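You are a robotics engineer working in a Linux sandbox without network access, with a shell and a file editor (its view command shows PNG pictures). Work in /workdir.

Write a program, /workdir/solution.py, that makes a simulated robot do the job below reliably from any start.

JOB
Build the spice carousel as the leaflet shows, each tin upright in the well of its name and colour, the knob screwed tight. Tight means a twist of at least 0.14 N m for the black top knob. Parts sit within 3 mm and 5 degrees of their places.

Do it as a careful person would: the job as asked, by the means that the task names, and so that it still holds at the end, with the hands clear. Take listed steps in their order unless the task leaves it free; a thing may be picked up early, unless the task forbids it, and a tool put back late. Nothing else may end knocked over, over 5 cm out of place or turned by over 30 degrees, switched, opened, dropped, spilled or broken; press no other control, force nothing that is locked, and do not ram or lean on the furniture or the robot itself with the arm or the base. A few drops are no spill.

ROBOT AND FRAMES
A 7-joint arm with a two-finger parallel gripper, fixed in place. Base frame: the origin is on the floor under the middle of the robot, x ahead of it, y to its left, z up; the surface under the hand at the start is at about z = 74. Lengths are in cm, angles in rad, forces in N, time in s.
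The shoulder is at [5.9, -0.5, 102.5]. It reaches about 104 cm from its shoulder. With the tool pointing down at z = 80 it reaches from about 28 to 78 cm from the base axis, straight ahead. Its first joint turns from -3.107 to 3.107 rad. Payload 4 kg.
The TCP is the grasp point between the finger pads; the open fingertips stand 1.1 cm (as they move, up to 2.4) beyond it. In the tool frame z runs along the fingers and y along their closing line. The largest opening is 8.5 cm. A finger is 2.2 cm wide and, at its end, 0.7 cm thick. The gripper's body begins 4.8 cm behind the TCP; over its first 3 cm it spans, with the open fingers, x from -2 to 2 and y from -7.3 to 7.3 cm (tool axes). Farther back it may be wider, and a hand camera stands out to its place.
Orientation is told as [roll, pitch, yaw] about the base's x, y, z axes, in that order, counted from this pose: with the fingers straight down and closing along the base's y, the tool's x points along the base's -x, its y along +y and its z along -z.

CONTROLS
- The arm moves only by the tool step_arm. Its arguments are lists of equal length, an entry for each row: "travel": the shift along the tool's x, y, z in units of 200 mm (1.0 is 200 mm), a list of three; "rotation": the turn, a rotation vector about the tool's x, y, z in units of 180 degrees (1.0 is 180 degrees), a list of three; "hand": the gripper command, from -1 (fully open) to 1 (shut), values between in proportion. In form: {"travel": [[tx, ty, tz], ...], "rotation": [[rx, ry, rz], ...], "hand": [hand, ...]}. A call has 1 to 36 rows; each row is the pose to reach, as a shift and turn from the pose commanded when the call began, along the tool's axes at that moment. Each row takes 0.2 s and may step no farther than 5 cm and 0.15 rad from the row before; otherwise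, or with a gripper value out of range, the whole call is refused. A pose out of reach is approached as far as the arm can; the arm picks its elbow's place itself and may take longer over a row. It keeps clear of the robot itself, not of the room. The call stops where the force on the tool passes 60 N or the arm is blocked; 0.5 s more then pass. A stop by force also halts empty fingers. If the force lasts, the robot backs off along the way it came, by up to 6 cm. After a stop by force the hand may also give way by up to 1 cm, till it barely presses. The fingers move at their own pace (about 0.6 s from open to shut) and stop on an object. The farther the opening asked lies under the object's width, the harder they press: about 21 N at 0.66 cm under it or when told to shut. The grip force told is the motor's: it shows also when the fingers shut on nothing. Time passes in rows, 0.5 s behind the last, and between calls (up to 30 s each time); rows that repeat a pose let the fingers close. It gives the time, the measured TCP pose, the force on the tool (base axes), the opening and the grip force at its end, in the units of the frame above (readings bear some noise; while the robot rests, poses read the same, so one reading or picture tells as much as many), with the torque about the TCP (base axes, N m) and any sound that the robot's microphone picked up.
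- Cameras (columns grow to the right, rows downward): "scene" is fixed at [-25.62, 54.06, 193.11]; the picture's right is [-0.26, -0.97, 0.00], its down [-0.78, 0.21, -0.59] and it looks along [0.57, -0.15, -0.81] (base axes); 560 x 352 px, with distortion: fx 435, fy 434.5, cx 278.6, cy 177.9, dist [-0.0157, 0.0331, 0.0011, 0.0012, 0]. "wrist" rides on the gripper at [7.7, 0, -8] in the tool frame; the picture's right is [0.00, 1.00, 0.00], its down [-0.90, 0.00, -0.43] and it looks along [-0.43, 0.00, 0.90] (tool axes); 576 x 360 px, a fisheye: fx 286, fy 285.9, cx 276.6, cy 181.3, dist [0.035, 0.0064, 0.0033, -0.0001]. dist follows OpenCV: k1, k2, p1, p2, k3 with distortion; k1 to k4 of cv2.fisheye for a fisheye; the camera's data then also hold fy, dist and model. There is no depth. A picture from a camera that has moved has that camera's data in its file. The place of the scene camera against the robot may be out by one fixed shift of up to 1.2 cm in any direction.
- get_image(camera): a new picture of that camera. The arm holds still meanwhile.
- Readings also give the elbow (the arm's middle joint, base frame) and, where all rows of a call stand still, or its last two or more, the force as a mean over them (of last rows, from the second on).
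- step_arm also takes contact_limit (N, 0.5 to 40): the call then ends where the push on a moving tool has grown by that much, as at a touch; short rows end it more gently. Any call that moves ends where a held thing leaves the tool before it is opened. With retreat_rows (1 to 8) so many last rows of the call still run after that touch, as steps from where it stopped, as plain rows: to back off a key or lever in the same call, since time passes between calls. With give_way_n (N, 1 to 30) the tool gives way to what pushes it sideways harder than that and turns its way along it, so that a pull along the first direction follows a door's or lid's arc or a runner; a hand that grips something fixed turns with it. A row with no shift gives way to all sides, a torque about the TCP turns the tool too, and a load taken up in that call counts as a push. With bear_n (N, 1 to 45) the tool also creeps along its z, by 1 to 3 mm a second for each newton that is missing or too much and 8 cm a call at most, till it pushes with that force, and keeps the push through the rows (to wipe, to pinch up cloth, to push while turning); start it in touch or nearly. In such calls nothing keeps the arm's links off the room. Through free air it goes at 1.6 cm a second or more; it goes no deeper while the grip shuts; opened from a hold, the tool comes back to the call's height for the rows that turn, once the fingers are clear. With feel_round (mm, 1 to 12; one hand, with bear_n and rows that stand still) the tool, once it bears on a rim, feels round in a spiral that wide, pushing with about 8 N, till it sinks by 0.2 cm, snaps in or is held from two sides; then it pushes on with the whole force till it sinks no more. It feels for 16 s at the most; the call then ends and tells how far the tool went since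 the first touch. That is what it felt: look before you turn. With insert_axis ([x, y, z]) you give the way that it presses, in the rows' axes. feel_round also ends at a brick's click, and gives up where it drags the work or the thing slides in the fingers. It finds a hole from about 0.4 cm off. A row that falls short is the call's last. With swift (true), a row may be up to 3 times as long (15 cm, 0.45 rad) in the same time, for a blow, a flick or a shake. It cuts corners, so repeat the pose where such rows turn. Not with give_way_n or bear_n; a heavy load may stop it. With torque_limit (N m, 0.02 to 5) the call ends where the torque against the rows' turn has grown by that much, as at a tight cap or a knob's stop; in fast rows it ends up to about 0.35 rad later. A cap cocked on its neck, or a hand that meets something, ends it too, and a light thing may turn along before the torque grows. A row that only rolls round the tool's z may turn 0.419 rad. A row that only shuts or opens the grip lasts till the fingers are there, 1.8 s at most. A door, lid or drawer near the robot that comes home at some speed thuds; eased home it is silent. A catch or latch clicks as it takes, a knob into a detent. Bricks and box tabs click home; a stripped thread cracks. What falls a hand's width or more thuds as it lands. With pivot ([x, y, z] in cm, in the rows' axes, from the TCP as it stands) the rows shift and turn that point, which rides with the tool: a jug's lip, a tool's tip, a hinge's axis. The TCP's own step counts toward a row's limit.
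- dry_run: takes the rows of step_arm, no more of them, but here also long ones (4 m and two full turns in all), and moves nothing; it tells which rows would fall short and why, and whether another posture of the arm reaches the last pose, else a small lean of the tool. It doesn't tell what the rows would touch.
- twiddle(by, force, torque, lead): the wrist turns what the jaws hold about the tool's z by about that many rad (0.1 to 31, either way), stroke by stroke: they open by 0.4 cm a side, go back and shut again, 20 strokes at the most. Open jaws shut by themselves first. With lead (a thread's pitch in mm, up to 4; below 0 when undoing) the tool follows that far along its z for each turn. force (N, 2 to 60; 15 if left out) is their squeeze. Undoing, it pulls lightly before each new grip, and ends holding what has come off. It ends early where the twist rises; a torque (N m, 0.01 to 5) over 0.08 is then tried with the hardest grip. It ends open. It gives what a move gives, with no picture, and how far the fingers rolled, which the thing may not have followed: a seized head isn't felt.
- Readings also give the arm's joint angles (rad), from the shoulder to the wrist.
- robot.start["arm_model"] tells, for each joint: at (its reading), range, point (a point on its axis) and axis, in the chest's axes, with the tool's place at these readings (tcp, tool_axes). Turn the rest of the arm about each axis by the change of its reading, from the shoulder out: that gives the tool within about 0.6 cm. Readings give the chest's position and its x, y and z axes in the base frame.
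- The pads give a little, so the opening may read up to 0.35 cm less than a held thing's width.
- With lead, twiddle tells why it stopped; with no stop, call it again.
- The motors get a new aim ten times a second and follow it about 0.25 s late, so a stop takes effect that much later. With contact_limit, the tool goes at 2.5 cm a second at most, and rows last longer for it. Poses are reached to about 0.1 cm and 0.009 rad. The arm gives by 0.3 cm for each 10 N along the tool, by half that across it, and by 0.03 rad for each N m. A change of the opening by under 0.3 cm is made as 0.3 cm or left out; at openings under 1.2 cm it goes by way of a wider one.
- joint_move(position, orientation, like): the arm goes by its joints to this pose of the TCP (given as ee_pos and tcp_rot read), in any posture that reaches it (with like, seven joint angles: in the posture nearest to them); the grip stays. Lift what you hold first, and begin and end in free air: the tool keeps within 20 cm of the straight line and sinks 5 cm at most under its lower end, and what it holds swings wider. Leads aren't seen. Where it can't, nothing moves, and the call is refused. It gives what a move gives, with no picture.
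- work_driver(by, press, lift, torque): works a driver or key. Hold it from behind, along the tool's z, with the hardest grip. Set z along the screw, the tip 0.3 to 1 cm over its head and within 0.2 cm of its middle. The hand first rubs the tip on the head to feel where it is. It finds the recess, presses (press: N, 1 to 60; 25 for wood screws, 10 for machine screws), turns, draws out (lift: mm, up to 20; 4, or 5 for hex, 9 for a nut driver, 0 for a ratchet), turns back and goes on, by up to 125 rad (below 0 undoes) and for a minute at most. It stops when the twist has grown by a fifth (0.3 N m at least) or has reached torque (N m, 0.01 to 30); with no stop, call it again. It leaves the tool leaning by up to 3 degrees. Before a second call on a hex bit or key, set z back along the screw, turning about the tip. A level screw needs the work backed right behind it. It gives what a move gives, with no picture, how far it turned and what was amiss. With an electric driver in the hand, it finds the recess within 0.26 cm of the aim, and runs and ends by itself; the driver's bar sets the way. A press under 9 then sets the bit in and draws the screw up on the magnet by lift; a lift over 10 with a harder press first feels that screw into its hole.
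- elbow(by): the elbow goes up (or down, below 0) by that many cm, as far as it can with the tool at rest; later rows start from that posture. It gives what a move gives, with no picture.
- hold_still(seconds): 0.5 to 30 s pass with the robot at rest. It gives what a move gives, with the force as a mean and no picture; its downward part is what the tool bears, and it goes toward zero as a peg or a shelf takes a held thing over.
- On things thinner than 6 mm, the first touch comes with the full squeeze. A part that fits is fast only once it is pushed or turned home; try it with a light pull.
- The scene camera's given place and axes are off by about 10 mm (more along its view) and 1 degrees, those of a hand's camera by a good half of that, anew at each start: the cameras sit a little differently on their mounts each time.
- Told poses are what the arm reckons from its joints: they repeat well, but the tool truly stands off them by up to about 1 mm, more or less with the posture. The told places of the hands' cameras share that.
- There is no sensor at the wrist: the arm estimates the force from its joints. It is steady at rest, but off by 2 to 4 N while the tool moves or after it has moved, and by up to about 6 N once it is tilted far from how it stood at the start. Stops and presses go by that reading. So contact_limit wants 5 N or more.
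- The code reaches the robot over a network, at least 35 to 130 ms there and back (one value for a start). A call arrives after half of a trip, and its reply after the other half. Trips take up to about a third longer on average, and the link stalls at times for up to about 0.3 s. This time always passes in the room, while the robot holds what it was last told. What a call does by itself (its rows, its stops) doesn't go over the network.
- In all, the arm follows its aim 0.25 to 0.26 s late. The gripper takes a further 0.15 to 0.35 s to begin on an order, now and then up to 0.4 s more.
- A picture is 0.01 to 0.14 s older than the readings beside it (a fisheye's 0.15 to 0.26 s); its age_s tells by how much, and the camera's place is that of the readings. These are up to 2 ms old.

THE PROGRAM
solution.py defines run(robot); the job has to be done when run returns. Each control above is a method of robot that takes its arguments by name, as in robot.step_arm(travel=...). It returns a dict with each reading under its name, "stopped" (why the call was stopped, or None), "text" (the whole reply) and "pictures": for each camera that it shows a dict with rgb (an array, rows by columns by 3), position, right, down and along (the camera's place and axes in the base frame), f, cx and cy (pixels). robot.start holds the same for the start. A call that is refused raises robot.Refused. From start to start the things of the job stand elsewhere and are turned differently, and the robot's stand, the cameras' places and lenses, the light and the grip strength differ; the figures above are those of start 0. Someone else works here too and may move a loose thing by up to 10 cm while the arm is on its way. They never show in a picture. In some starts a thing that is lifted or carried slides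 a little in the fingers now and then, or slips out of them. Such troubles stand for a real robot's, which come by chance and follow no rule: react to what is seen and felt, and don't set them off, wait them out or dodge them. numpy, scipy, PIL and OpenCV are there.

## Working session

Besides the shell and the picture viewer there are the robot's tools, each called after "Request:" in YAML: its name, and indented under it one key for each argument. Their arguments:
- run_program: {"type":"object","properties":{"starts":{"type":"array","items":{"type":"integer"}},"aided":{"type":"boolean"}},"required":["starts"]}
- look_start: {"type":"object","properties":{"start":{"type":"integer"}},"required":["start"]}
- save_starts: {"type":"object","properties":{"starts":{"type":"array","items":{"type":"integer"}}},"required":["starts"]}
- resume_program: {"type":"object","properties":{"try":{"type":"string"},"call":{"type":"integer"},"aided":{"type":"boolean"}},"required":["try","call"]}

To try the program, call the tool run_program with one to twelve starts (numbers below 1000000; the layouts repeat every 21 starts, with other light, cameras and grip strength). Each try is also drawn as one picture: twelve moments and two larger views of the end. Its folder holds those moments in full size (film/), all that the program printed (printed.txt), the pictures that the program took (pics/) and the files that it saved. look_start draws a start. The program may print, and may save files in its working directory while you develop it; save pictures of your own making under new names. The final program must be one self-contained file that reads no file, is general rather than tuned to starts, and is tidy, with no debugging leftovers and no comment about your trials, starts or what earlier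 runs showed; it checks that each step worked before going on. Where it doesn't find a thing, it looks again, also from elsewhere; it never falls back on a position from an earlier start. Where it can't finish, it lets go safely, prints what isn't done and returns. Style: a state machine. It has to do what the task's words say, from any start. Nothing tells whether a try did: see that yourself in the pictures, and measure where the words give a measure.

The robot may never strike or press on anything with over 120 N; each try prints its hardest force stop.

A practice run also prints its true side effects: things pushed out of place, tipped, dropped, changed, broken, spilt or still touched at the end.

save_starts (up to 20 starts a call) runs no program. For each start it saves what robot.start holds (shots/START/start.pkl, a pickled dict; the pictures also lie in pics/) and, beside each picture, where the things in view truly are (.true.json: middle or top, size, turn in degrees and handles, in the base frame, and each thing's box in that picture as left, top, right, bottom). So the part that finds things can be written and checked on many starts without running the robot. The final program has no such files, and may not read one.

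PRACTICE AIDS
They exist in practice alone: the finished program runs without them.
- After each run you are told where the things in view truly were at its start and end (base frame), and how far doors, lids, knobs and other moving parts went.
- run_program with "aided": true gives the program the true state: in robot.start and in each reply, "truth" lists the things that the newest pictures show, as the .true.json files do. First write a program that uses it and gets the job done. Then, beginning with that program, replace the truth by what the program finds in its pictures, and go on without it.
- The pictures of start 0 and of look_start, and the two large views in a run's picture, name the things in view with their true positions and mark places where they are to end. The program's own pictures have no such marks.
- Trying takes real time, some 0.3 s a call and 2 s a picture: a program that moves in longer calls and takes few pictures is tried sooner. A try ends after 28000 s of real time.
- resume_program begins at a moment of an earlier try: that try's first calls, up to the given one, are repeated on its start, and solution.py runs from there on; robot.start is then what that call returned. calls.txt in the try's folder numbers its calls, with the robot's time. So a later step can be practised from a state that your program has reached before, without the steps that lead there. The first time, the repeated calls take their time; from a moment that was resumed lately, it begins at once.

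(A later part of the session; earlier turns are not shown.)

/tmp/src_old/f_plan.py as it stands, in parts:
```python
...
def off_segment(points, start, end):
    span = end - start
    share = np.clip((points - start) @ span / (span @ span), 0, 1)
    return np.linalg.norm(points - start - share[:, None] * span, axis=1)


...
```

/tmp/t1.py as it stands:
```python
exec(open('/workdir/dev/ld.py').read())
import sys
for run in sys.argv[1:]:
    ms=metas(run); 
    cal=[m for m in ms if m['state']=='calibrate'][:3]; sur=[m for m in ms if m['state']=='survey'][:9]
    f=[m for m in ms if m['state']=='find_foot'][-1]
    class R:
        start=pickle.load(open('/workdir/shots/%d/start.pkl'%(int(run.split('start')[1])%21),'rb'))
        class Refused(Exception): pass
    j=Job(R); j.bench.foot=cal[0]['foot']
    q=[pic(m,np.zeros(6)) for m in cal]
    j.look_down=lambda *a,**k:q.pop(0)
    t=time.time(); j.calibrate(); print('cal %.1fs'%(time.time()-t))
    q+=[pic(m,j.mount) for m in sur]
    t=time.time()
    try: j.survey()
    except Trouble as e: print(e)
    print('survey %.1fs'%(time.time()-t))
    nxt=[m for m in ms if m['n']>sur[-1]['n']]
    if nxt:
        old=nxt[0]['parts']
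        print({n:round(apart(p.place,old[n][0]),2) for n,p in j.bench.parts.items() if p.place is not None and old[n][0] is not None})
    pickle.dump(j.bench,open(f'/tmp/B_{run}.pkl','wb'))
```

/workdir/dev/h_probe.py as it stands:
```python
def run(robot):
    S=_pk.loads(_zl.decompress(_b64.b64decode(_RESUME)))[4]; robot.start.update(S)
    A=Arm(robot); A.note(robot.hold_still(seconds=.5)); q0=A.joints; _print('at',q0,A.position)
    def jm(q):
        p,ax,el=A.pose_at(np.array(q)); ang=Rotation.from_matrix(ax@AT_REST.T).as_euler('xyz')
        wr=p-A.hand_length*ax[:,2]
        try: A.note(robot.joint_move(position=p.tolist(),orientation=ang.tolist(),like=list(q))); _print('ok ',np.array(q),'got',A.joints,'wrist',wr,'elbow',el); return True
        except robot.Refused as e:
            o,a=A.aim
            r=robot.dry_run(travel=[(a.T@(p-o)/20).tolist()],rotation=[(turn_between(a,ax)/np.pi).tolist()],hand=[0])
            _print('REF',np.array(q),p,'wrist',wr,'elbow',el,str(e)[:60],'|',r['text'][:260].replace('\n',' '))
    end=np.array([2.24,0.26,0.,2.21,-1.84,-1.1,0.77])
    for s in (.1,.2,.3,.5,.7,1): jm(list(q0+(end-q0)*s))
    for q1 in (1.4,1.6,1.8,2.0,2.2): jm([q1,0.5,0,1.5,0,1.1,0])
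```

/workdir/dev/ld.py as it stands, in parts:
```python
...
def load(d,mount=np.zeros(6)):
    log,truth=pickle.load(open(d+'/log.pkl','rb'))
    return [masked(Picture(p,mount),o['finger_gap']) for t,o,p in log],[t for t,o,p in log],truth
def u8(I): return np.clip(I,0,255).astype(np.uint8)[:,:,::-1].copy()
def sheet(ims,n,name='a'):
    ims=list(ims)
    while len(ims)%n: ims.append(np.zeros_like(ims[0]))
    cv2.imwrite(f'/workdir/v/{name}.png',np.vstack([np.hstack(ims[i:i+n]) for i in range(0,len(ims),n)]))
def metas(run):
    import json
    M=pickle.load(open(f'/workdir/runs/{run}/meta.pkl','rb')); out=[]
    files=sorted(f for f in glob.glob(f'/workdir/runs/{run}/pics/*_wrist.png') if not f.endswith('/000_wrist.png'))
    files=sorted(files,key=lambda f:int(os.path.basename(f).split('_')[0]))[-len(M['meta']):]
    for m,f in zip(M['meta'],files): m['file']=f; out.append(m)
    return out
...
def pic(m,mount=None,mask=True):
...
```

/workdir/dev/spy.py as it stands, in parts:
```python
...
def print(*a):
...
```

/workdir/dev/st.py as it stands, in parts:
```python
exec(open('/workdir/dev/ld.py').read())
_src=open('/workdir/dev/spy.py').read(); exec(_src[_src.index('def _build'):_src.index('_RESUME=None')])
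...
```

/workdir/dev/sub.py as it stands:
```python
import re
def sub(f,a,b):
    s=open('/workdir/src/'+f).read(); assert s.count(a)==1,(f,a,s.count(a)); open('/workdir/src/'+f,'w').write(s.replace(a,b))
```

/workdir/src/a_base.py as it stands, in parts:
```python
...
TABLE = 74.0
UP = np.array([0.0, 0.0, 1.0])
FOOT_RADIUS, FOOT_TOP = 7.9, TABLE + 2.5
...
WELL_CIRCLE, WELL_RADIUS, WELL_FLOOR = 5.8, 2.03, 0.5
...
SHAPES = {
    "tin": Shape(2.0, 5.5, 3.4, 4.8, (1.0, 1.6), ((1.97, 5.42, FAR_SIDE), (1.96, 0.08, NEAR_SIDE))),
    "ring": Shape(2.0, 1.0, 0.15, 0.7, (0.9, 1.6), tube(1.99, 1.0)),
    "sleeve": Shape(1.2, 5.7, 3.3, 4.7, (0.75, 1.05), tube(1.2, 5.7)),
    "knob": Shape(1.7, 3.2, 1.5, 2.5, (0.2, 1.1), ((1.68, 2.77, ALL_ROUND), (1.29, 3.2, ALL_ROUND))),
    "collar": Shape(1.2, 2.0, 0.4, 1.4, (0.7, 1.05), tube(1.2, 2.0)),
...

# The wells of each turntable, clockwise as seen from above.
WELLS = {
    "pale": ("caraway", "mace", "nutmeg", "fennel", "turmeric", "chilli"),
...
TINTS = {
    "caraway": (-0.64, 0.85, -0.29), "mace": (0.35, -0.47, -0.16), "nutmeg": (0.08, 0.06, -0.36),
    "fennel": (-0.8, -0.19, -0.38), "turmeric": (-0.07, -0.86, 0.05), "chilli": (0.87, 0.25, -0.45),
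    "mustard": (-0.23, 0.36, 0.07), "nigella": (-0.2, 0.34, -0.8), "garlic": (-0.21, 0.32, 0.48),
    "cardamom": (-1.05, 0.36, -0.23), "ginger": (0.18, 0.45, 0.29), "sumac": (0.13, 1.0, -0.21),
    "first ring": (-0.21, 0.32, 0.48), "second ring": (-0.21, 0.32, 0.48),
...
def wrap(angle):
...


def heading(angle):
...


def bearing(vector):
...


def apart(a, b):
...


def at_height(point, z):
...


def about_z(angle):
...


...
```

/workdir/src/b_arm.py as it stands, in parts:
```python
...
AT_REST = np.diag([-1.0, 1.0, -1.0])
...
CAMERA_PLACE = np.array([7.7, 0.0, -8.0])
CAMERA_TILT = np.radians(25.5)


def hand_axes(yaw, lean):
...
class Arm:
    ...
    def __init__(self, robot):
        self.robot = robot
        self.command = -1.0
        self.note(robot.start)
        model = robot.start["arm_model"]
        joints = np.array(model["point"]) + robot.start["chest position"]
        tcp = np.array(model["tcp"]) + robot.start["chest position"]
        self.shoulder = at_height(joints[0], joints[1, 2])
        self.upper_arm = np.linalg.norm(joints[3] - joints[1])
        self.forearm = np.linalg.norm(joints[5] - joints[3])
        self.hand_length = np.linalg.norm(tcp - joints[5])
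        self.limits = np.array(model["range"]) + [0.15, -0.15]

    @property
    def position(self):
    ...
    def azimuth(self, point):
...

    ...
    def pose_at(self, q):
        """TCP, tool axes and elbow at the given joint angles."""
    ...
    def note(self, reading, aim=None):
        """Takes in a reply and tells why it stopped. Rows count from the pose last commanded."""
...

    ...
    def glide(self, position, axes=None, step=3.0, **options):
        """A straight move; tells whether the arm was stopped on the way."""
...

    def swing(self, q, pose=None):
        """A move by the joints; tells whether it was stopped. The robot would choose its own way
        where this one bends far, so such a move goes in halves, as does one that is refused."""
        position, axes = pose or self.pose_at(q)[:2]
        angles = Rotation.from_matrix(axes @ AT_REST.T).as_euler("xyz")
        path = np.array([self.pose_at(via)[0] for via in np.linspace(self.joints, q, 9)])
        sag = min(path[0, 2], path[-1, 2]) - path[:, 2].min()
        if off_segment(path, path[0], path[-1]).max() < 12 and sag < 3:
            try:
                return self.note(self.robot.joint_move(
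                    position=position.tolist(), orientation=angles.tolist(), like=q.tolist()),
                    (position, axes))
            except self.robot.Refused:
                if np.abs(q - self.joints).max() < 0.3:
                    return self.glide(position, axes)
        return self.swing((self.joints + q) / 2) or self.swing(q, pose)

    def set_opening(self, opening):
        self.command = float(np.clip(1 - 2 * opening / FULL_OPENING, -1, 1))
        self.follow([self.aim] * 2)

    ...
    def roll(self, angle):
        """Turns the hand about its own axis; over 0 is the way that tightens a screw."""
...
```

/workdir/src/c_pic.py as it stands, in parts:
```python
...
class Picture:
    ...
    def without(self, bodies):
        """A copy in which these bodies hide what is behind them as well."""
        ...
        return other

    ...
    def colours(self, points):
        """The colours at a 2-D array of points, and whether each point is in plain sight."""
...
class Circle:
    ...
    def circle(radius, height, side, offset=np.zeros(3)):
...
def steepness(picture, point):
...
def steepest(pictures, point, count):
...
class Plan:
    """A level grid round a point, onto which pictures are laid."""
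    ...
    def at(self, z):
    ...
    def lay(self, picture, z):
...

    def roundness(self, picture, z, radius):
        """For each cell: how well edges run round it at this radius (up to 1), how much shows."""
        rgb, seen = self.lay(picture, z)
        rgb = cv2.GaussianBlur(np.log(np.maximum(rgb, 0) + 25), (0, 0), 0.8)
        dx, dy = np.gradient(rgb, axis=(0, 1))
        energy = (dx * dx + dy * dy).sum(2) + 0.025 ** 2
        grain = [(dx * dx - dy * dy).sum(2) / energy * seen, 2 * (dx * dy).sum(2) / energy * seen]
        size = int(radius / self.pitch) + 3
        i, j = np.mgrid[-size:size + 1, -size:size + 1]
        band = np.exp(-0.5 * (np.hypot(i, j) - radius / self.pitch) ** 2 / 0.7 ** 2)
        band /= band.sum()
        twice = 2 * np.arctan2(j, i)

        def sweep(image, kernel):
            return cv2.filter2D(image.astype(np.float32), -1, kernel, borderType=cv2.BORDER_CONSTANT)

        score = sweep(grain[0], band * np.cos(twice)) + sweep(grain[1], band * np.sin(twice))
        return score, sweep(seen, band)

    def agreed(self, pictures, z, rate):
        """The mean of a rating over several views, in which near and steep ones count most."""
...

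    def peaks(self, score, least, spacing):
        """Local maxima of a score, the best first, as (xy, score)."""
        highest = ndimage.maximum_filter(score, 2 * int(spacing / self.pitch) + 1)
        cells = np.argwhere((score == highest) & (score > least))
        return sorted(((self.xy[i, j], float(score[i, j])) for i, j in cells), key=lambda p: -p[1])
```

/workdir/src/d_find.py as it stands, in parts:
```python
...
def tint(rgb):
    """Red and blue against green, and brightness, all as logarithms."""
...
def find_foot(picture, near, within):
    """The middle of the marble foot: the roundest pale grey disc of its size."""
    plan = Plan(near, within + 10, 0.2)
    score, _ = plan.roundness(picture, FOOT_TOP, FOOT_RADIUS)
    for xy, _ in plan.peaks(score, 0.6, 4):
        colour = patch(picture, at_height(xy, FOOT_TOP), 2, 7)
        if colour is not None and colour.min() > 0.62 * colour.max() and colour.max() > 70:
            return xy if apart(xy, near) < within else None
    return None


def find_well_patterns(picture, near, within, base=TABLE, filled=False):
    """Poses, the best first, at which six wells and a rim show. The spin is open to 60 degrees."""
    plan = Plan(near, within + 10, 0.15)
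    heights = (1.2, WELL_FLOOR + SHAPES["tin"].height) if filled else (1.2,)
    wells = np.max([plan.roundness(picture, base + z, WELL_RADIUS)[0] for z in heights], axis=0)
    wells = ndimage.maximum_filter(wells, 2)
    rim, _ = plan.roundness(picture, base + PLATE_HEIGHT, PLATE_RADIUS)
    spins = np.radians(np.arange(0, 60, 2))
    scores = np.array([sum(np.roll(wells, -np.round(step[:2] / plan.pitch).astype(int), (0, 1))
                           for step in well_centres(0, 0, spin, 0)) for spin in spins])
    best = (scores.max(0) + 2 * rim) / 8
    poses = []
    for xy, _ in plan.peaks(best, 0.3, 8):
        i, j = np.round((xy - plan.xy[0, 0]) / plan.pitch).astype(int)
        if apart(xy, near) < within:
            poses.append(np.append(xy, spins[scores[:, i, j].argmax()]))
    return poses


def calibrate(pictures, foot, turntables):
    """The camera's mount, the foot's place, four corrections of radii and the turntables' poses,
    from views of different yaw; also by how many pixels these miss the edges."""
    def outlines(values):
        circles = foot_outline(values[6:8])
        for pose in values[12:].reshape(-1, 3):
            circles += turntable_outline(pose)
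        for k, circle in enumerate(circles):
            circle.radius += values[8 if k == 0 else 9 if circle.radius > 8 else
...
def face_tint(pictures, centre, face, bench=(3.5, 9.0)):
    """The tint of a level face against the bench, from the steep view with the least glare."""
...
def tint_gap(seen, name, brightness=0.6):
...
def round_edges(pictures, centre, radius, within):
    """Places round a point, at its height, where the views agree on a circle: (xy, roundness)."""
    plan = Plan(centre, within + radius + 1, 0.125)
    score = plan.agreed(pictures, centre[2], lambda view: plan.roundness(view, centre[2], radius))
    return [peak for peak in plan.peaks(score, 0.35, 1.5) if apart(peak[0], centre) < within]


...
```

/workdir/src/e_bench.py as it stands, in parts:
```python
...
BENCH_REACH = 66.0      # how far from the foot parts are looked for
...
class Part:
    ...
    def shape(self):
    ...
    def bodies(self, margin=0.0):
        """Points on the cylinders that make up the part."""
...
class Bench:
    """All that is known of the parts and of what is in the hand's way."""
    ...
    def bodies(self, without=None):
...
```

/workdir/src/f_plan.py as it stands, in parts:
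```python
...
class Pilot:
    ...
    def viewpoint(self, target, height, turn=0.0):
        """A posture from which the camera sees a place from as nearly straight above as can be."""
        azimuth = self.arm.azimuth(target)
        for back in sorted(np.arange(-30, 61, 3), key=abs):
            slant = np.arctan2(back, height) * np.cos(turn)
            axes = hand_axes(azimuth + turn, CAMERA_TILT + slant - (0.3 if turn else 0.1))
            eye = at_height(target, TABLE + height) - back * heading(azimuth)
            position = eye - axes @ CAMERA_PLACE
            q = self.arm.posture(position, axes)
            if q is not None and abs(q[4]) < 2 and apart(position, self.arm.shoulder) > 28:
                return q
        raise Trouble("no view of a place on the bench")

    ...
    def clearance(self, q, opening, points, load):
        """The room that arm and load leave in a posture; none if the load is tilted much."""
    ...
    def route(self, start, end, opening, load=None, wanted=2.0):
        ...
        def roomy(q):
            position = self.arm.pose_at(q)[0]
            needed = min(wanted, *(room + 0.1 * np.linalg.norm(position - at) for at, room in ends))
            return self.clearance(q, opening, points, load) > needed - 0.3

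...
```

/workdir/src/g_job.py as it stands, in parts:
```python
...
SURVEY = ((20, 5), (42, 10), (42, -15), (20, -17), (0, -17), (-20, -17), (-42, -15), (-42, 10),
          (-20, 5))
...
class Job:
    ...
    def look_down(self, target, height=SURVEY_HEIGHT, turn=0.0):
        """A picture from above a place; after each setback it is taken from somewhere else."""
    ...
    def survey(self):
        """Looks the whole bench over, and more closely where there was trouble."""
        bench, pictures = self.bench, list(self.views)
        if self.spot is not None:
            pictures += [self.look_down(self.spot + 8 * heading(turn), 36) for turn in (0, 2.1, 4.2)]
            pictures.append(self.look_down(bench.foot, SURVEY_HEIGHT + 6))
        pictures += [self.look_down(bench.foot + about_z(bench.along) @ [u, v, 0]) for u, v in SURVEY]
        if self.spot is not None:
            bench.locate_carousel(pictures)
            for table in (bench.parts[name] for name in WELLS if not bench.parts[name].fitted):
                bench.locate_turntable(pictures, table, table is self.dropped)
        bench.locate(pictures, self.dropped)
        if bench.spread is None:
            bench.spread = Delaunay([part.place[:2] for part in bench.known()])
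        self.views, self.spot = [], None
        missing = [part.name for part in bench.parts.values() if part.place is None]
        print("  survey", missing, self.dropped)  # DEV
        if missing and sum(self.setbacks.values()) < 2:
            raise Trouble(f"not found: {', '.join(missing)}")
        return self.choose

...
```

Request:
resume_program:
  try: "024_start5"
  call: 88
  aided: true

```text
start 5: the program ran to its end; ended at 189 s after 19 calls; force stops 0; side effects: none; picture: runs/025_start5/film.png
truly, at the start (base frame, cm): carousel foot middle [49.7, 19.8, 84.3], turned 136.0 degrees; chilli tin middle [75.9, -5.2, 76.7], turned 172.0 degrees; turmeric tin middle [39.9, 8.4, 76.7], turned 130.0 degrees; fennel tin middle [84.7, -2.9, 76.7], turned -138.0 degrees; nutmeg tin middle [26.6, 62.2, 76.7], turned 2.0 degrees; mace tin middle [37.1, 58.3, 76.7], turned -80.0 degrees; caraway tin middle [44.1, 3.1, 76.7], turned 95.0 degrees; pale wooden turntable middle [40.1, 37.3, 75.8], turned -44.0 degrees; white bearing ring middle [17.6, 34.8, 74.5], turned -177.0 degrees; sumac tin middle [7.2, 43.5, 76.7], turned 139.0 degrees; ginger tin middle [78.4, -16.1, 76.7], turned 119.0 degrees; cardamom tin middle [27.4, 50.2, 76.7], turned 1.0 degrees; garlic tin middle [65.9, -15.3, 76.7], turned -154.0 degrees; nigella tin middle [94.6, 1.7, 76.7], turned -54.0 degrees; mustard tin middle [19.6, 56.7, 76.7], turned -157.0 degrees; dark wooden turntable middle [67.5, 10.0, 75.8], turned -47.0 degrees
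truly, at the end (base frame, cm): carousel foot middle [49.7, 19.8, 84.3], turned 136.0 degrees; chilli tin middle [75.9, -5.2, 76.7], turned 172.0 degrees; turmeric tin middle [39.9, 8.4, 76.7], turned 130.0 degrees; fennel tin middle [84.7, -2.9, 76.7], turned -138.0 degrees; nutmeg tin middle [15.9, 47.8, 76.0], turned 62.0 degrees; mace tin middle [37.1, 58.3, 76.7], turned -80.0 degrees; caraway tin middle [44.1, 3.1, 76.7], turned 95.0 degrees; pale wooden turntable middle [40.1, 37.3, 75.8], turned -44.0 degrees; white bearing ring middle [17.6, 34.8, 74.5], turned -177.0 degrees; sumac tin middle [7.2, 43.5, 76.7], turned 139.0 degrees; ginger tin middle [78.4, -16.1, 76.7], turned 119.0 degrees; cardamom tin middle [27.4, 50.2, 76.7], turned 1.0 degrees; garlic tin middle [67.3, -12.2, 76.0], turned -162.0 degrees; nigella tin middle [94.6, 1.7, 76.7], turned -54.0 degrees; mustard tin middle [19.6, 56.7, 76.7], turned -157.0 degrees; dark wooden turntable middle [67.5, 10.0, 75.8], turned -47.0 degrees
at [ 1.53  0.42 -0.06  1.82 -1.48 -0.39  0.35] [ 16.93  65.01 103.98]
ok  [ 1.6   0.41 -0.05  1.86 -1.51 -0.46  0.4 ] got [ 1.58  0.41 -0.07  1.86 -1.49 -0.46  0.38] wrist [  3.3   40.69 120.93] elbow [  5.53  16.69 141.11]
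ok  [ 1.67  0.39 -0.05  1.9  -1.55 -0.53  0.44] got [ 1.64  0.39 -0.09  1.9  -1.52 -0.55  0.42] wrist [  0.71  39.33 120.66] elbow [  4.41  15.98 141.37]
REF [ 1.74  0.37 -0.04  1.94 -1.58 -0.6   0.48] [ 11.29  59.61 102.69] wrist [ -1.71  37.8  120.39] elbow [  3.38  15.19 141.63] it found no way there; nothing moved | every row is in reach
REF [ 1.88  0.34 -0.03  2.02 -1.66 -0.74  0.56] [  8.61  55.14 102.23] wrist [ -5.96  34.29 119.85] elbow [  1.65  13.44 142.12] it found no way there; nothing moved | every row is in reach
REF [ 2.03  0.31 -0.02  2.09 -1.73 -0.89  0.65] [  6.91  50.26 102.15] wrist [ -9.37  30.31 119.32] elbow [  0.36  11.51 142.56] it found no way there; nothing moved | every row is in reach
REF [ 2.24  0.26  0.    2.21 -1.84 -1.1   0.77] [  6.14  42.68 102.98] wrist [-12.86  23.84 118.53] elbow [ -0.72   8.5  143.14] it found no way there; nothing moved | every row is in reach
ok  [1.4 0.5 0.  1.5 0.  1.1 0. ] got [ 1.38  0.5  -0.02  1.5   0.01  1.1  -0.  ] wrist [ 14.28  48.06 126.32] elbow [  9.42  19.89 139.4 ]
ok  [1.6 0.5 0.  1.5 0.  1.1 0. ] got [ 1.58  0.5  -0.04  1.5   0.02  1.1  -0.02] wrist [  4.57  48.75 126.32] elbow [  5.4   20.18 139.4 ]
REF [1.8 0.5 0.  1.5 0.  1.1 0. ] [-5.38 48.75 95.4 ] wrist [ -5.09  47.49 126.32] elbow [  1.41  19.66 139.4 ] it found no way there; nothing moved | every row is in reach
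REF [2.  0.5 0.  1.5 0.  1.1 0. ] [-14.84  45.52  95.4 ] wrist [-14.3   44.35 126.32] elbow [ -2.41  18.36 139.4 ] it found no way there; nothing moved | every row is in reach
REF [2.2 0.5 0.  1.5 0.  1.1 0. ] [-23.46  40.47  95.4 ] wrist [-22.7   39.43 126.32] elbow [ -5.88  16.32 139.4 ] it found no way there; nothing moved | every row is in reach
```

```bash
cd /workdir; cat > /tmp/t9.py <<'E'
exec(open('/workdir/dev/ld.py').read())
ims=[]
for s in (5,3,1,6,12,17,20,9,14):
    S=pickle.load(open(f'/workdir/shots/{s}/start.pkl','rb')); d=S['pictures']['scene']; I=u8(d['rgb'])
    Rm=np.array([d['right'],d['down'],d['along']])
    for P,c in (((0,0),(0,0,255)),((-8,42),(0,255,0))):
      for z in range(0,150,10):
        l=Rm@(np.array([*P,z])-d['position']); cv2.circle(I,(int(l[0]/l[2]*d['f']+d['cx']),int(l[1]/l[2]*d['f']+d['cy'])),2,c,-1)
    cv2.putText(I,str(s),(4,16),0,.6,(0,255,255),2); ims.append(cv2.resize(I,(560,352)))
sheet(ims,3)
E
python3 /tmp/t9.py
```

```text
(no output)
```

View /workdir/v/a.png

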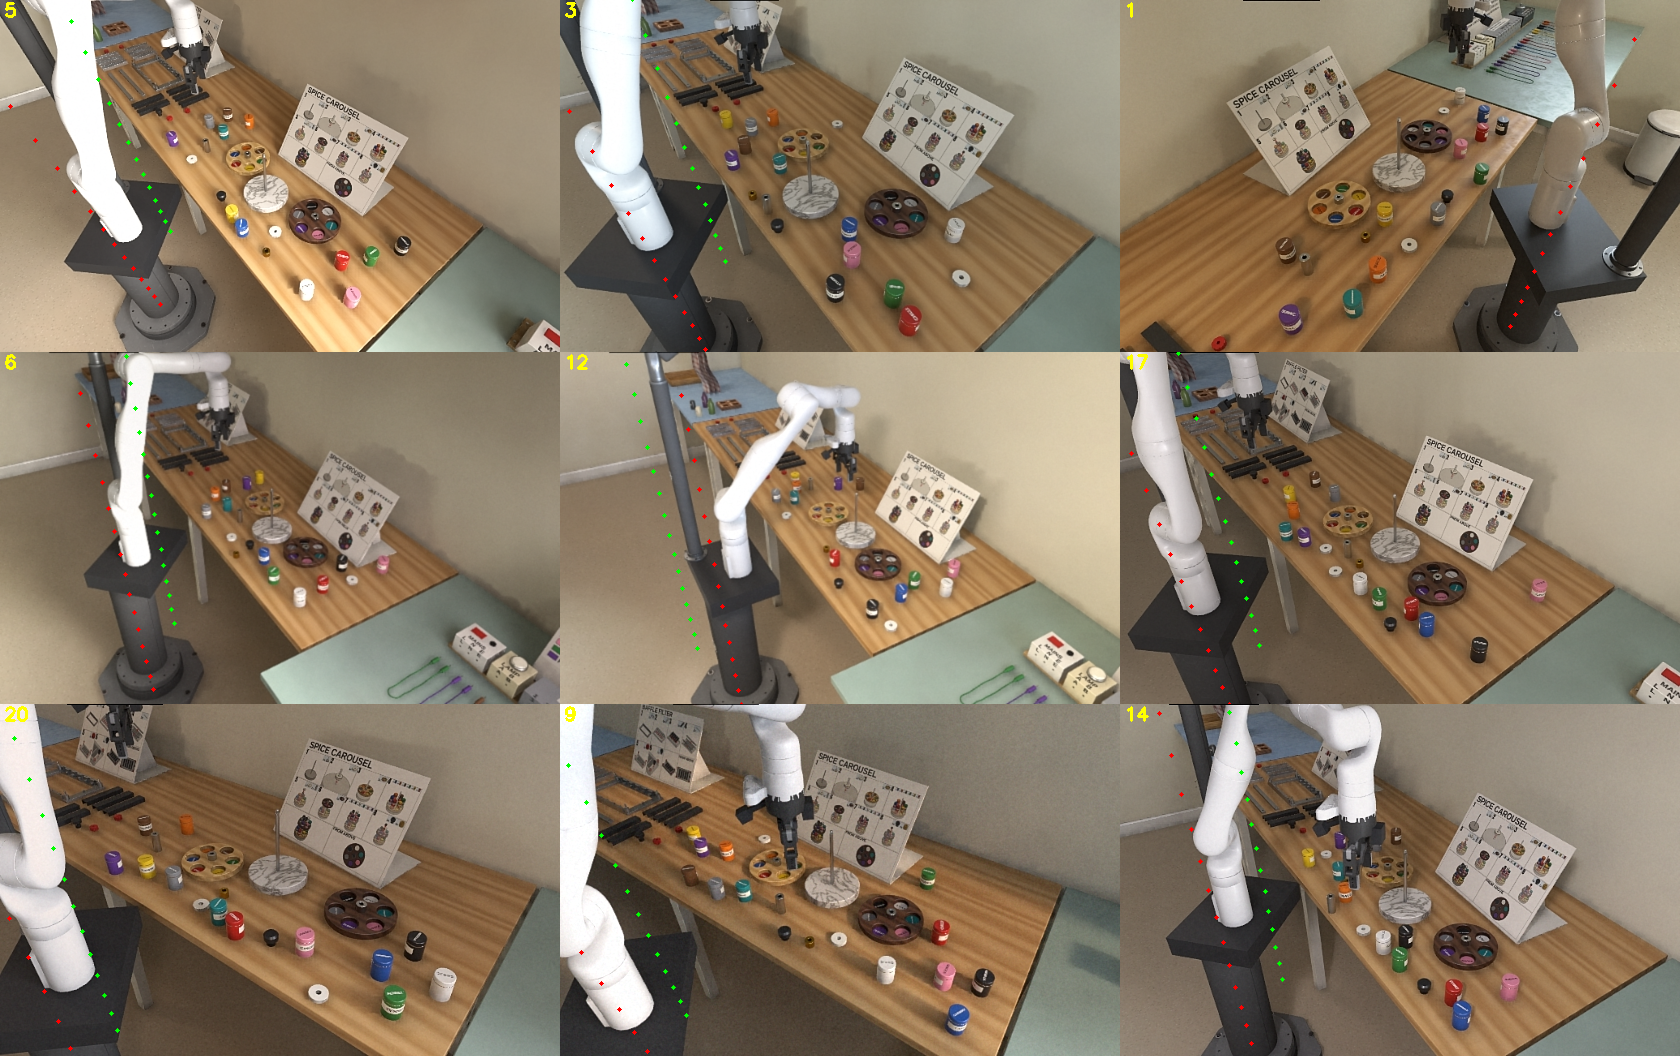

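```bash
cd /workdir; cat > /tmp/t10.py <<'E'
exec(open('/workdir/dev/ld.py').read())
import json
def ray(s,px):
    d=pickle.load(open(f'/workdir/shots/{s}/start.pkl','rb'))['pictures']['scene']; h,w=d['rgb'].shape[:2]
    px=np.array(px)*[w/560,h/352]
    v=np.array([(px[0]-d['cx'])/d['f'],(px[1]-d['cy'])/d['f'],1])@np.array([d['right'],d['down'],d['along']]); return np.array(d['position']),v/np.linalg.norm(v)
A=np.zeros((3,3)); b=np.zeros(3)
for s,px in((1,(502,263)),(12,(136,204))):
    o,v=ray(s,px); M=np.eye(3)-np.outer(v,v); A+=M; b+=M@o
print('mast foot',np.linalg.solve(A,b))
for s in range(21):
    T=json.load(open(glob.glob(f'/workdir/shots/{s}/pics/*scene.true.json')[0])); T=T if isinstance(T,list) else T.get('things',T)
    P={t['name']:np.array(t.get('middle',t.get('top'))) for t in T}
    az={n:np.arctan2(p[1]+.5,p[0]-5.9) for n,p in P.items()}; f=P['carousel foot']; al=bearing(P['dark wooden turntable']-P['pale wooden turntable'])
    sv=[f+about_z(al)@[u,v,0] for u,v in SURVEY]
    print(s,'foot',f[:2],'az parts %.2f..%.2f'%(min(az.values()),max(az.values())),'survey az max %.2f'%max(np.arctan2(p[1]+.5,p[0]-5.9) for p in sv))
E
python3 /tmp/t10.py
```

```text
mast foot [-3.6  19.82 72.48]Traceback (most recent call last):
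  File "/tmp/t10.py", line 14, in <module>
    az={n:np.arctan2(p[1]+.5,p[0]-5.9) for n,p in P.items()}; f=P['carousel foot']; al=bearing(P['dark wooden turntable']-P['pale wooden turntable'])
                     ~^^^
IndexError: too many indices for array: array is 0-dimensional, but 1 were indexed
```

```bash
cd /workdir; sed -i "s/P={t\['name'\]:np.array(t.get('middle',t.get('top'))) for t in T}/P={t['name']:np.array(next(v for k,v in t.items() if isinstance(v,list) and len(v)==3)) for t in T}/" /tmp/t10.py; python3 /tmp/t10.py; python3 -c "
import json,glob
print(str(json.load(open(glob.glob('/workdir/shots/1/pics/*scene.true.json')[0])))[:300])"
```

```text
mast foot [-3.6  19.82 72.48]
0 foot [58.1 34. ] az parts -0.08..1.36 survey az max 1.34
1 foot [ 42.4 -23.9] az parts -1.64..0.34 survey az max 0.26
2 foot [54.5 37.7] az parts -0.04..1.34 survey az max 1.41
3 foot [43.3 19.8] az parts -0.22..1.59 survey az max 1.69
4 foot [58.2 33.3] az parts -0.22..1.50 survey az max 1.35
5 foot [49.7 19.8] az parts -0.24..1.54 survey az max 1.48
6 foot [50.8 29. ] az parts -0.12..1.29 survey az max 1.44
7 foot [53.4 22.3] az parts -0.36..1.44 survey az max 1.42
8 foot [51.9 35.1] az parts -0.23..1.63 survey az max 1.47
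9 foot [55.2 31.6] az parts -0.23..1.46 survey az max 1.40
10 foot [55.8 31.7] az parts -0.20..1.55 survey az max 1.41
11 foot [56.2 34.1] az parts -0.21..1.42 survey az max 1.39
12 foot [54.3 -2.8] az parts -0.96..0.90 survey az max 0.87
13 foot [54.7 21.9] az parts -0.26..1.56 survey az max 1.38
14 foot [53.9 15.8] az parts -0.33..1.30 survey az max 1.35
15 foot [64.1 20.9] az parts -0.42..1.00 survey az max 0.98
16 foot [55.7 40.2] az parts -0.11..1.52 survey az max 1.42
17 foot [56.7 31.6] az parts -0.12..1.43 survey az max 1.38
18 foot [68.  23.2] az parts -0.27..1.19 survey az max 1.10
19 foot [62.5 20. ] az parts -0.27..1.30 survey az max 1.18
20 foot [52.5 29.5] az parts -0.25..1.52 survey az max 1.48
{'time_s': 0.0, 'things': [{'name': 'carousel foot', 'centre': [42.4, -23.9, 84.3], 'size': [16.0, 16.0, 20.6], 'yaw': -48.0, 'tilt': 0, 'foot_top_z': [74.0, 94.6], 'box': [253, 117, 305, 193]}, {'name': 'chilli tin', 'centre': [11.5, -37.5, 76.7], 'size': [4.0, 4.0, 5.5], 'yaw': -71.0, 'tilt': 0, '
```

```bash
cd /workdir; python3 - <<'E'
exec(open('/workdir/dev/sub.py').read())
sub('b_arm.py','''CAMERA_TILT = np.radians(25.5)
''','''CAMERA_TILT = np.radians(25.5)
LEFTMOST = 1.6      # the first joint turns no farther, because of the mast on the robot's stand
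''')
sub('b_arm.py','''        self.limits = np.array(model["range"]) + [0.15, -0.15]
''','''        self.limits = np.array(model["range"]) + [0.15, -0.15]
        self.limits[0, 1] = LEFTMOST
''')
s=open('/workdir/src/b_arm.py').read(); a=s.index('    def swing('); b=s.index('    def set_opening')
s=s[:a]+'''    def swing(self, q, pose=None, start=None):
        """A move by the joints; tells whether it was stopped. The robot would choose its own way
        where this one bends far, so such a move goes in halves, as does one that is refused."""
        start = self.joints if start is None else start
        position, axes = pose or self.pose_at(q)[:2]
        angles = Rotation.from_matrix(axes @ AT_REST.T).as_euler("xyz")
        path = np.array([self.pose_at(via)[0] for via in np.linspace(start, q, 9)])
        sag = min(path[0, 2], path[-1, 2]) - path[:, 2].min()
        if off_segment(path, path[0], path[-1]).max() < 12 and sag < 3:
            try:
                return self.note(self.robot.joint_move(
                    position=position.tolist(), orientation=angles.tolist(), like=q.tolist()),
                    (position, axes))
            except self.robot.Refused:
                if np.abs(q - start).max() < 0.3:
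                    return self.glide(position, axes, contact_limit=10)
        middle = (start + q) / 2
        return self.swing(middle, None, start) or self.swing(q, pose, middle)

'''+s[b:]
open('/workdir/src/b_arm.py','w').write(s)
sub('f_plan.py','return self.clearance(q, opening, points, load) > needed - 0.3','return self.clearance(q, opening, points, load) > max(needed - 0.3, 0.05)')
sub('f_plan.py','''        azimuth = self.arm.azimuth(target)
        for back''','''        azimuth = min(self.arm.azimuth(target), LEFTMOST - 0.05)
        target = self.arm.shoulder + apart(target, self.arm.shoulder) * heading(azimuth)
        for back''')
sub('g_job.py','self.look_down(self.spot + 8 * heading(turn), 36)','self.look_down(self.spot + 8 * heading(turn))')
E
cat > /tmp/t11.py <<'E'
exec(open('/workdir/dev/ld.py').read())
ms=metas('024_start3'); last=[m for m in ms if m['state']=='choose']; print(len(last))
parts={n:Part(n,*v) for n,v in last[0]['parts'].items()}
pics=[pic(m) for m in last]; ims=[]
for n,p in parts.items():
    if p.upright: continue
    row=[]
    for P in steepest(pics[:9],p.middle,2)+steepest(pics[9:],p.middle,2):
        u=p.axes[:,2]; v=np.cross(UP,u); t=np.arange(-4.5,4.5,.045)
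        G=p.middle+t[None,:,None]*u+t[:,None,None]*v
        I=u8(P.colours(G)[0]); cv2.putText(I,'%s %.2f'%(n,steepness(P,p.middle)),(2,12),0,.4,(0,255,255),1); ims.append(I)
sheet(ims,8)
E
python3 /tmp/t11.py
```

```text
36
```

View /workdir/v/a.png

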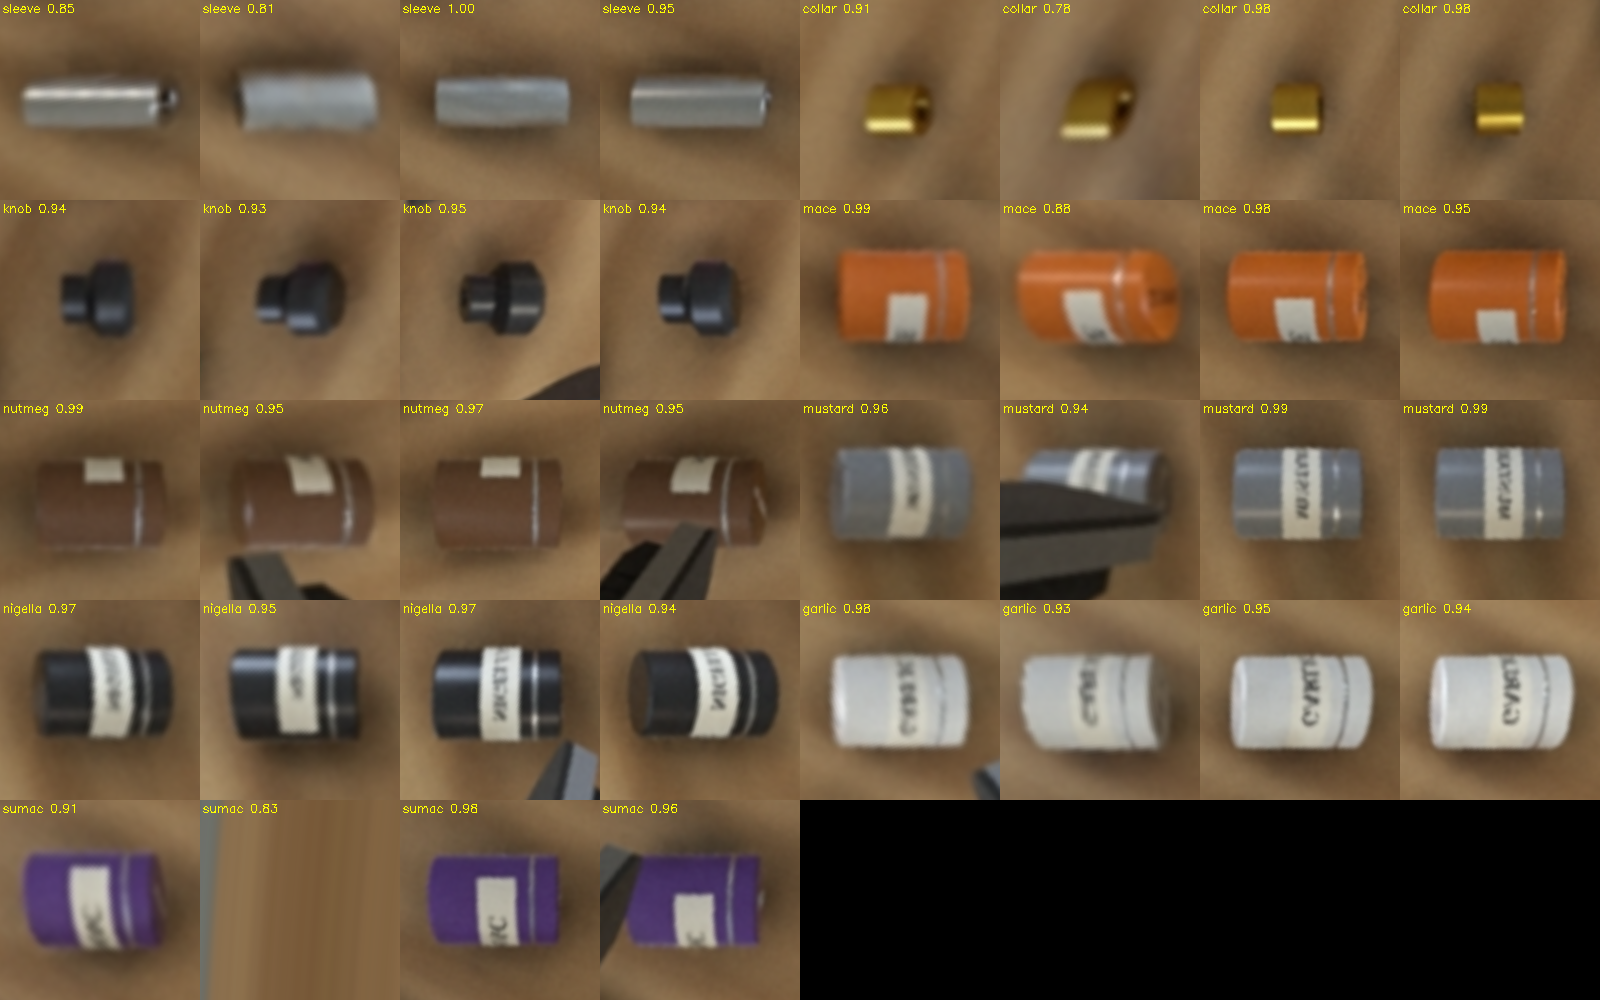

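```bash
cd /workdir; cp -r src /tmp/src_v2; python3 - <<'E'
exec(open('/workdir/dev/sub.py').read())
s=open('/workdir/src/c_pic.py').read(); a=s.index('    def roundness('); b=s.index('    def peaks(')
s=s[:a]+'''    def grain(self, pictures, z):
        """The edges at a height, as cosine and sine of twice their direction, each up to 1.
        It is a mean over the pictures, in which near and steep views count most."""
        total, weights = np.zeros((2, *self.xy.shape[:2]), np.float32), 0.002
        for picture in pictures:
            rgb, seen = self.lay(picture, z)
            rgb = cv2.GaussianBlur(np.log(np.maximum(rgb, 0) + 25), (0, 0), 0.8)
            dx, dy = np.gradient(rgb, axis=(0, 1))
            energy = (dx * dx + dy * dy).sum(2) + 0.025 ** 2
            weight = seen * (steepness(picture, self.at(z)) ** 3 * 35 / (picture.place[2] - z)) ** 2
            total += weight / energy * [(dy * dy - dx * dx).sum(2), -2 * (dx * dy).sum(2)]
            weights += weight
        return total / weights

    def likeness(self, grain, corners):
        """For each cell: how well the edges follow a closed line with these corners round it."""
        sides = np.roll(corners, -1, axis=0) - corners
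        lengths, twice = np.hypot(*sides.T), 2 * bearing(sides.T)
        points = corners + np.linspace(0, 1, 50)[:, None, None] * sides
        size = int(np.abs(corners).max() / self.pitch) + 3
        ticks = self.pitch * (np.arange(-size, size + 2) - 0.5)
        score = 0
        for image, wave in zip(grain, (np.cos(twice), np.sin(twice))):
            weights = np.tile(wave * lengths / lengths.sum() / 50, 50)
            kernel = np.histogram2d(*points.reshape(-1, 2).T, ticks, weights=weights)[0]
            score += cv2.filter2D(image, -1, cv2.GaussianBlur(kernel, (0, 0), 0.65),
                                  borderType=cv2.BORDER_CONSTANT)
        return score

    def roundness(self, pictures, z, radius):
        circle = radius * heading(np.linspace(0, 2 * np.pi, 72, endpoint=False))[:, :2]
        return self.likeness(self.grain(pictures, z), circle)

    def cell(self, xy):
        return tuple(np.round((xy - self.xy[0, 0]) / self.pitch).astype(int))

'''+s[b:]
open('/workdir/src/c_pic.py','w').write(s)
sub('d_find.py','''    score, _ = plan.roundness(picture, FOOT_TOP, FOOT_RADIUS)
    for xy, _ in plan.peaks(score, 0.6, 4):''','''    for xy, _ in plan.peaks(plan.roundness([picture], FOOT_TOP, FOOT_RADIUS), 0.6, 4):''')
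sub('d_find.py','plan.roundness(picture, base + z, WELL_RADIUS)[0] for z','plan.roundness([picture], base + z, WELL_RADIUS) for z')
sub('d_find.py','rim, _ = plan.roundness(picture, ','rim = plan.roundness([picture], ')
sub('d_find.py','''    best = (scores.max(0) + 2 * rim) / 8
    poses = []
    for xy, _ in plan.peaks(best, 0.3, 8):
        i, j = np.round((xy - plan.xy[0, 0]) / plan.pitch).astype(int)
        if apart(xy, near) < within:
            poses.append(np.append(xy, spins[scores[:, i, j].argmax()]))
    return poses
''','''    best = spins[scores.argmax(0)]
    return [np.append(xy, best[plan.cell(xy)])
            for xy, _ in plan.peaks((scores.max(0) + 2 * rim) / 8, 0.3, 8) if apart(xy, near) < within]
''')
sub('d_find.py','''    score = plan.agreed(pictures, centre[2], lambda view: plan.roundness(view, centre[2], radius))
    return [peak for peak in plan.peaks(score, 0.35, 1.5) if apart(peak[0], centre) < within]
''','''    peaks = plan.peaks(plan.roundness(pictures, centre[2], radius), 0.35, 1.5)
    return [peak for peak in peaks if apart(peak[0], centre) < within]


def lying_shapes(pictures, kind, centre, within):
    """Places round a point, at its height, where the views agree on the outline of a part that
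    lies on its side: (xy, likeness, the direction from its base to its top)."""
    shape = SHAPES[kind]
    half = np.array(KNOB_PROFILE if kind == "knob" else ((0, shape.radius), (shape.height, shape.radius)))
    corners = np.vstack([half, half[::-1] * [1, -1]]) - [shape.height / 2, 0]
    plan = Plan(centre, within + 4, 0.2)
    grain = plan.grain(pictures, centre[2])
    angles = np.radians(np.arange(0, 360, 6))
    scores = np.array([plan.likeness(grain, corners @ about_z(a)[:2, :2].T) for a in angles])
    best = angles[scores.argmax(0)]
    return [(xy, score, best[plan.cell(xy)]) for xy, score in plan.peaks(scores.max(0), 0.35, 1.5)
            if apart(xy, centre) < within]


def seam_strength(pictures, base, axis):
    """How plainly the seam of a lid shows on a tin that stands or lies like this."""
    strength = 0
    for picture in pictures:
        sight = picture.place - base
        facing = np.cross(axis, np.cross(sight, axis))
        outward = Rotation.from_rotvec(np.outer(np.linspace(-0.6, 0.6, 7), axis)).apply(facing)
        rgb, seen = picture.colours(base + np.linspace(4.05, 4.85, 9)[:, None, None] * axis
                                    + SHAPES["tin"].radius * outward / np.linalg.norm(facing))
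        if seen.all() and np.linalg.norm(sight) < 55:
            bends = np.diff(np.median(tint(rgb), axis=1)[::2], 2, axis=0)
            strength += np.abs(bends).max() * np.linalg.norm(facing) / np.linalg.norm(sight)
    return strength
''')
sub('a_base.py','''
# The wells of each turntable''','''
KNOB_PROFILE = ((0, 1.0), (1.3, 1.0), (1.7, 1.7), (2.77, 1.7), (3.2, 1.29))     # height and radius

# The wells of each turntable''')
E
cat > /tmp/t12.py <<'E'
exec(open('/workdir/dev/ld.py').read())
ms=metas('024_start3'); last=[m for m in ms if m['state']=='choose']
parts={n:Part(n,*v) for n,v in last[0]['parts'].items()}
b=Bench(); b.foot=last[0]['foot']
for n,p in parts.items():
    if p.upright: b.parts[n]=p
pics=[pic(m) for m in last[:9]]
views=[p.without(b.bodies()) for p in pics]
for kind in('tin','sleeve','collar','knob'):
    t=time.time(); sh=SHAPES[kind]; L=lying_shapes(views,kind,b.foot+sh.radius*UP,BENCH_REACH); print(kind,len(L),'%.1fs'%(time.time()-t))
    for xy,sc,a in L[:10]:
        p=min(parts.values(),key=lambda p:apart(p.middle,xy)); c=at_height(xy,TABLE+sh.radius); ax=heading(a)
        ft=face_tint(views,c+.8*sh.radius*UP,sh.face)
        print('  ',xy,'%.2f'%sc,p.name,'%.2f'%apart(p.middle,xy),'dang %.0f'%np.degrees(wrap(a-bearing(p.axes[:,2]))),ft,'gap %.2f'%tint_gap(ft,p.name,.3) if p.name in TINTS else '',
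          'seam %.2f %.2f'%(seam_strength(views,c-ax*2.75,ax),seam_strength(views,c+ax*2.75,-ax)) if kind=='tin' else '')
for n,p in parts.items():
    if p.kind=='tin' and p.upright: print(n,'%.2f %.2f'%(seam_strength(pics,p.place,UP),seam_strength(pics,p.place+5.5*UP,-UP)))
E
python3 /tmp/t12.py; python3 /tmp/t1.py 017_start4 023_start5 015_start0 013_start1 013_start9 2>&1 | cut -c1-420 | grep -v ^calib
```

```text
tin 41 3.2s
   [73.47 -0.67] 0.70 garlic 0.45 dang 1 [-0.22  0.31  0.57] gap 0.03 seam 0.37 0.06
   [13.47 47.53] 0.56 mustard 0.28 dang -2 [-0.19  0.33  0.29] gap 0.08 seam 0.22 0.03
   [21.07 53.73] 0.52 mace 0.20 dang 1 [ 0.31 -0.26 -0.01] gap 0.21 seam 0.81 0.10
   [51.47 33.33] 0.50 sumac 0.45 dang -179 [ 0.02  0.72 -0.03] gap 0.31 seam 0.22 1.14
   [36.47 39.53] 0.50 pale 5.38 dang 162 [ 0.02 -0.65 -0.34]  seam 0.29 0.64
   [34.67 49.93] 0.48 pale 5.18 dang 162 [ 0.34 -0.37 -0.44]  seam 0.39 0.82
   [40.67 44.33] 0.47 pale 5.02 dang 114 [-0.23 -0.15 -0.59]  seam 0.67 0.63
   [47.47  1.53] 0.47 nigella 0.28 dang -2 [-0.19  0.23  0.22] gap 0.32 seam 1.84 0.08
   [30.47 45.13] 0.46 pale 5.22 dang 120 [-0.6   0.74 -0.48]  seam 0.42 0.55
   [92.67 30.93] 0.44 dark 28.58 dang 42 [-0.2   0.29  0.36]  seam 0.04 0.00
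sleeve 82 3.1s
   [61.27 32.13] 0.56 sleeve 0.40 dang 1 [-0.2   0.27  0.22] gap 0.11 
   [37.67 47.13] 0.49 pale 3.03 dang 138 [-0.03 -0.01  0.12]  
   [ 3.07 69.53] 0.49 turmeric 16.04 dang -54 [ 0.42  0.19 -0.25] gap 1.16 
   [33.67 42.73] 0.49 pale 2.92 dang -42 [-0.02 -0.05  0.24]  
   [22.87  9.13] 0.48 cardamom 23.34 dang 6 [-0.15  0.28 -1.4 ] gap 0.97 
   [94.67 36.73] 0.47 dark 33.38 dang 132 [ 0.   -0.    0.01]  
   [65.87 15.33] 0.45 dark 2.54 dang 132 [ 0.02  0.17 -0.43]  
   [-6.93 17.73] 0.45 nutmeg 34.57 dang 64 [9. 9. 9.] gap 12.94 
   [95.47 -1.67] 0.45 first ring 12.45 dang -48 [-0.02  0.01  0.07] gap 0.38 
   [ 5.67 70.93] 0.44 turmeric 17.34 dang 132 [-0.01  0.01  0.07] gap 0.87 
collar 31 2.5s
   [62.07 18.73] 0.49 dark 5.77 dang 24 [-0.24  0.38 -0.12]  
   [ 2.67 69.33] 0.45 turmeric 15.90 dang 150 [ 0.41  0.17 -0.23] gap 1.14 
   [ 4.67 68.53] 0.43 turmeric 14.93 dang -12 [ 0.22  0.13 -0.4 ] gap 1.04 
   [-3.53 62.93] 0.42 turmeric 12.65 dang 42 [ 0.7   0.2  -0.42] gap 1.32 
   [63.27 13.33] 0.42 dark 5.81 dang 6 [ 0.17  0.98 -0.5 ]  
   [51.87 43.53] 0.42 collar 0.63 dang 97 [-0.   -0.13 -0.07] gap 0.40 
   [13.67 45.73] 0.42 mustard 2.04 dang 88 [-0.25  0.38  0.12] gap 0.03 
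   [21.07  9.13] 0.41 cardamom 24.05 dang -84 [-0.17  0.31 -1.2 ] gap 0.93 
   [30.07 46.13] 0.40 pale 5.75 dang 126 [-0.32  0.66 -0.35]  
   [30.67 43.33] 0.40 pale 5.23 dang 108 [-0.04 -0.04  0.26]  
knob 28 3.2s
   [59.47 -8.07] 0.50 knob 0.28 dang 1 [-0.18  0.31 -0.91] gap 0.05 
   [13.27 46.13] 0.44 mustard 1.60 dang -86 [-0.26  0.39  0.12] gap 0.04 
   [51.07 43.73] 0.43 collar 0.20 dang 1 [ 0.04 -0.63 -0.33] gap 0.15 
   [41.27 43.53] 0.42 pale 5.74 dang 42 [-0.48 -0.23 -0.72]  
   [29.87 46.13] 0.42 pale 5.95 dang -12 [-0.34  0.58 -0.44]  
   [33.87 50.53] 0.42 pale 5.96 dang -54 [ 0.4  -0.33 -0.44]  
   [37.27 39.33] 0.42 pale 5.74 dang -54 [ 0.02 -0.81 -0.38]  
   [86.27 41.73] 0.41 sleeve 26.93 dang -65 [9. 9. 9.] gap 12.95 
   [44.67 59.73] 0.41 second ring 0.61 dang -36 [-0.22  0.3   0.52] gap 0.02 
   [63.27 13.33] 0.40 dark 5.81 dang -6 [ 0.04  0.84 -0.3 ]  
caraway 0.35 0.14
fennel 0.04 0.10
turmeric 0.19 0.08
chilli 0.11 0.14
cardamom 0.12 0.11
ginger 0.04 0.05
cal 1.3s
  survey [] None
survey 12.8s
{'first ring': 0.0, 'pale': 0.08, 'sleeve': 0.0, 'second ring': 0.12, 'dark': 0.09, 'collar': 0.12, 'knob': 0.17, 'caraway': 0.0, 'mace': 0.0, 'nutmeg': 0.0, 'fennel': 0.17, 'turmeric': 0.12, 'chilli': 0.0, 'mustard': 0.12, 'nigella': 0.0, 'garlic': 0.0, 'cardamom': 0.0, 'ginger': 0.0, 'sumac': 0.0}
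cal 1.3s
  survey [] None
survey 12.0s
{'first ring': 0.0, 'pale': 0.0, 'sleeve': 0.12, 'second ring': 0.0, 'dark': 0.0, 'collar': 0.0, 'knob': 0.0, 'caraway': 0.0, 'mace': 0.0, 'nutmeg': 0.0, 'fennel': 0.12, 'chilli': 0.0, 'mustard': 0.0, 'nigella': 0.0, 'garlic': 0.0, 'cardamom': 0.0, 'ginger': 0.0, 'sumac': 0.0}
cal 1.1s
  survey ['caraway'] None
not found: caraway
survey 11.9s
{'first ring': 0.12, 'pale': 0.0, 'sleeve': 0.0, 'second ring': 0.0, 'dark': 0.01, 'collar': 0.0, 'knob': 0.18, 'mace': 0.12, 'nutmeg': 0.18, 'fennel': 0.12, 'turmeric': 0.0, 'chilli': 0.18, 'mustard': 0.0, 'nigella': 0.12, 'garlic': 0.0, 'cardamom': 0.0, 'ginger': 0.0, 'sumac': 0.0}
cal 1.2s
  survey [] None
survey 11.4s
{'first ring': 0.0, 'pale': 0.01, 'sleeve': 0.0, 'second ring': 0.0, 'dark': 0.01, 'collar': 0.0, 'knob': 0.0, 'caraway': 0.18, 'mace': 0.13, 'nutmeg': 0.12, 'fennel': 0.13, 'turmeric': 0.13, 'chilli': 0.0, 'mustard': 0.0, 'nigella': 0.0, 'garlic': 0.12, 'cardamom': 0.0, 'ginger': 0.0, 'sumac': 0.0}
cal 1.1s
  survey [] None
survey 10.4s
{'first ring': 0.0, 'pale': 0.01, 'sleeve': 0.0, 'second ring': 0.0, 'dark': 0.01, 'collar': 0.0, 'knob': 0.0, 'caraway': 0.0, 'mace': 0.13, 'nutmeg': 0.12, 'fennel': 0.0, 'turmeric': 0.0, 'chilli': 0.0, 'mustard': 0.12, 'nigella': 0.0, 'garlic': 0.12, 'cardamom': 0.0, 'ginger': 0.0, 'sumac': 0.0}
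```

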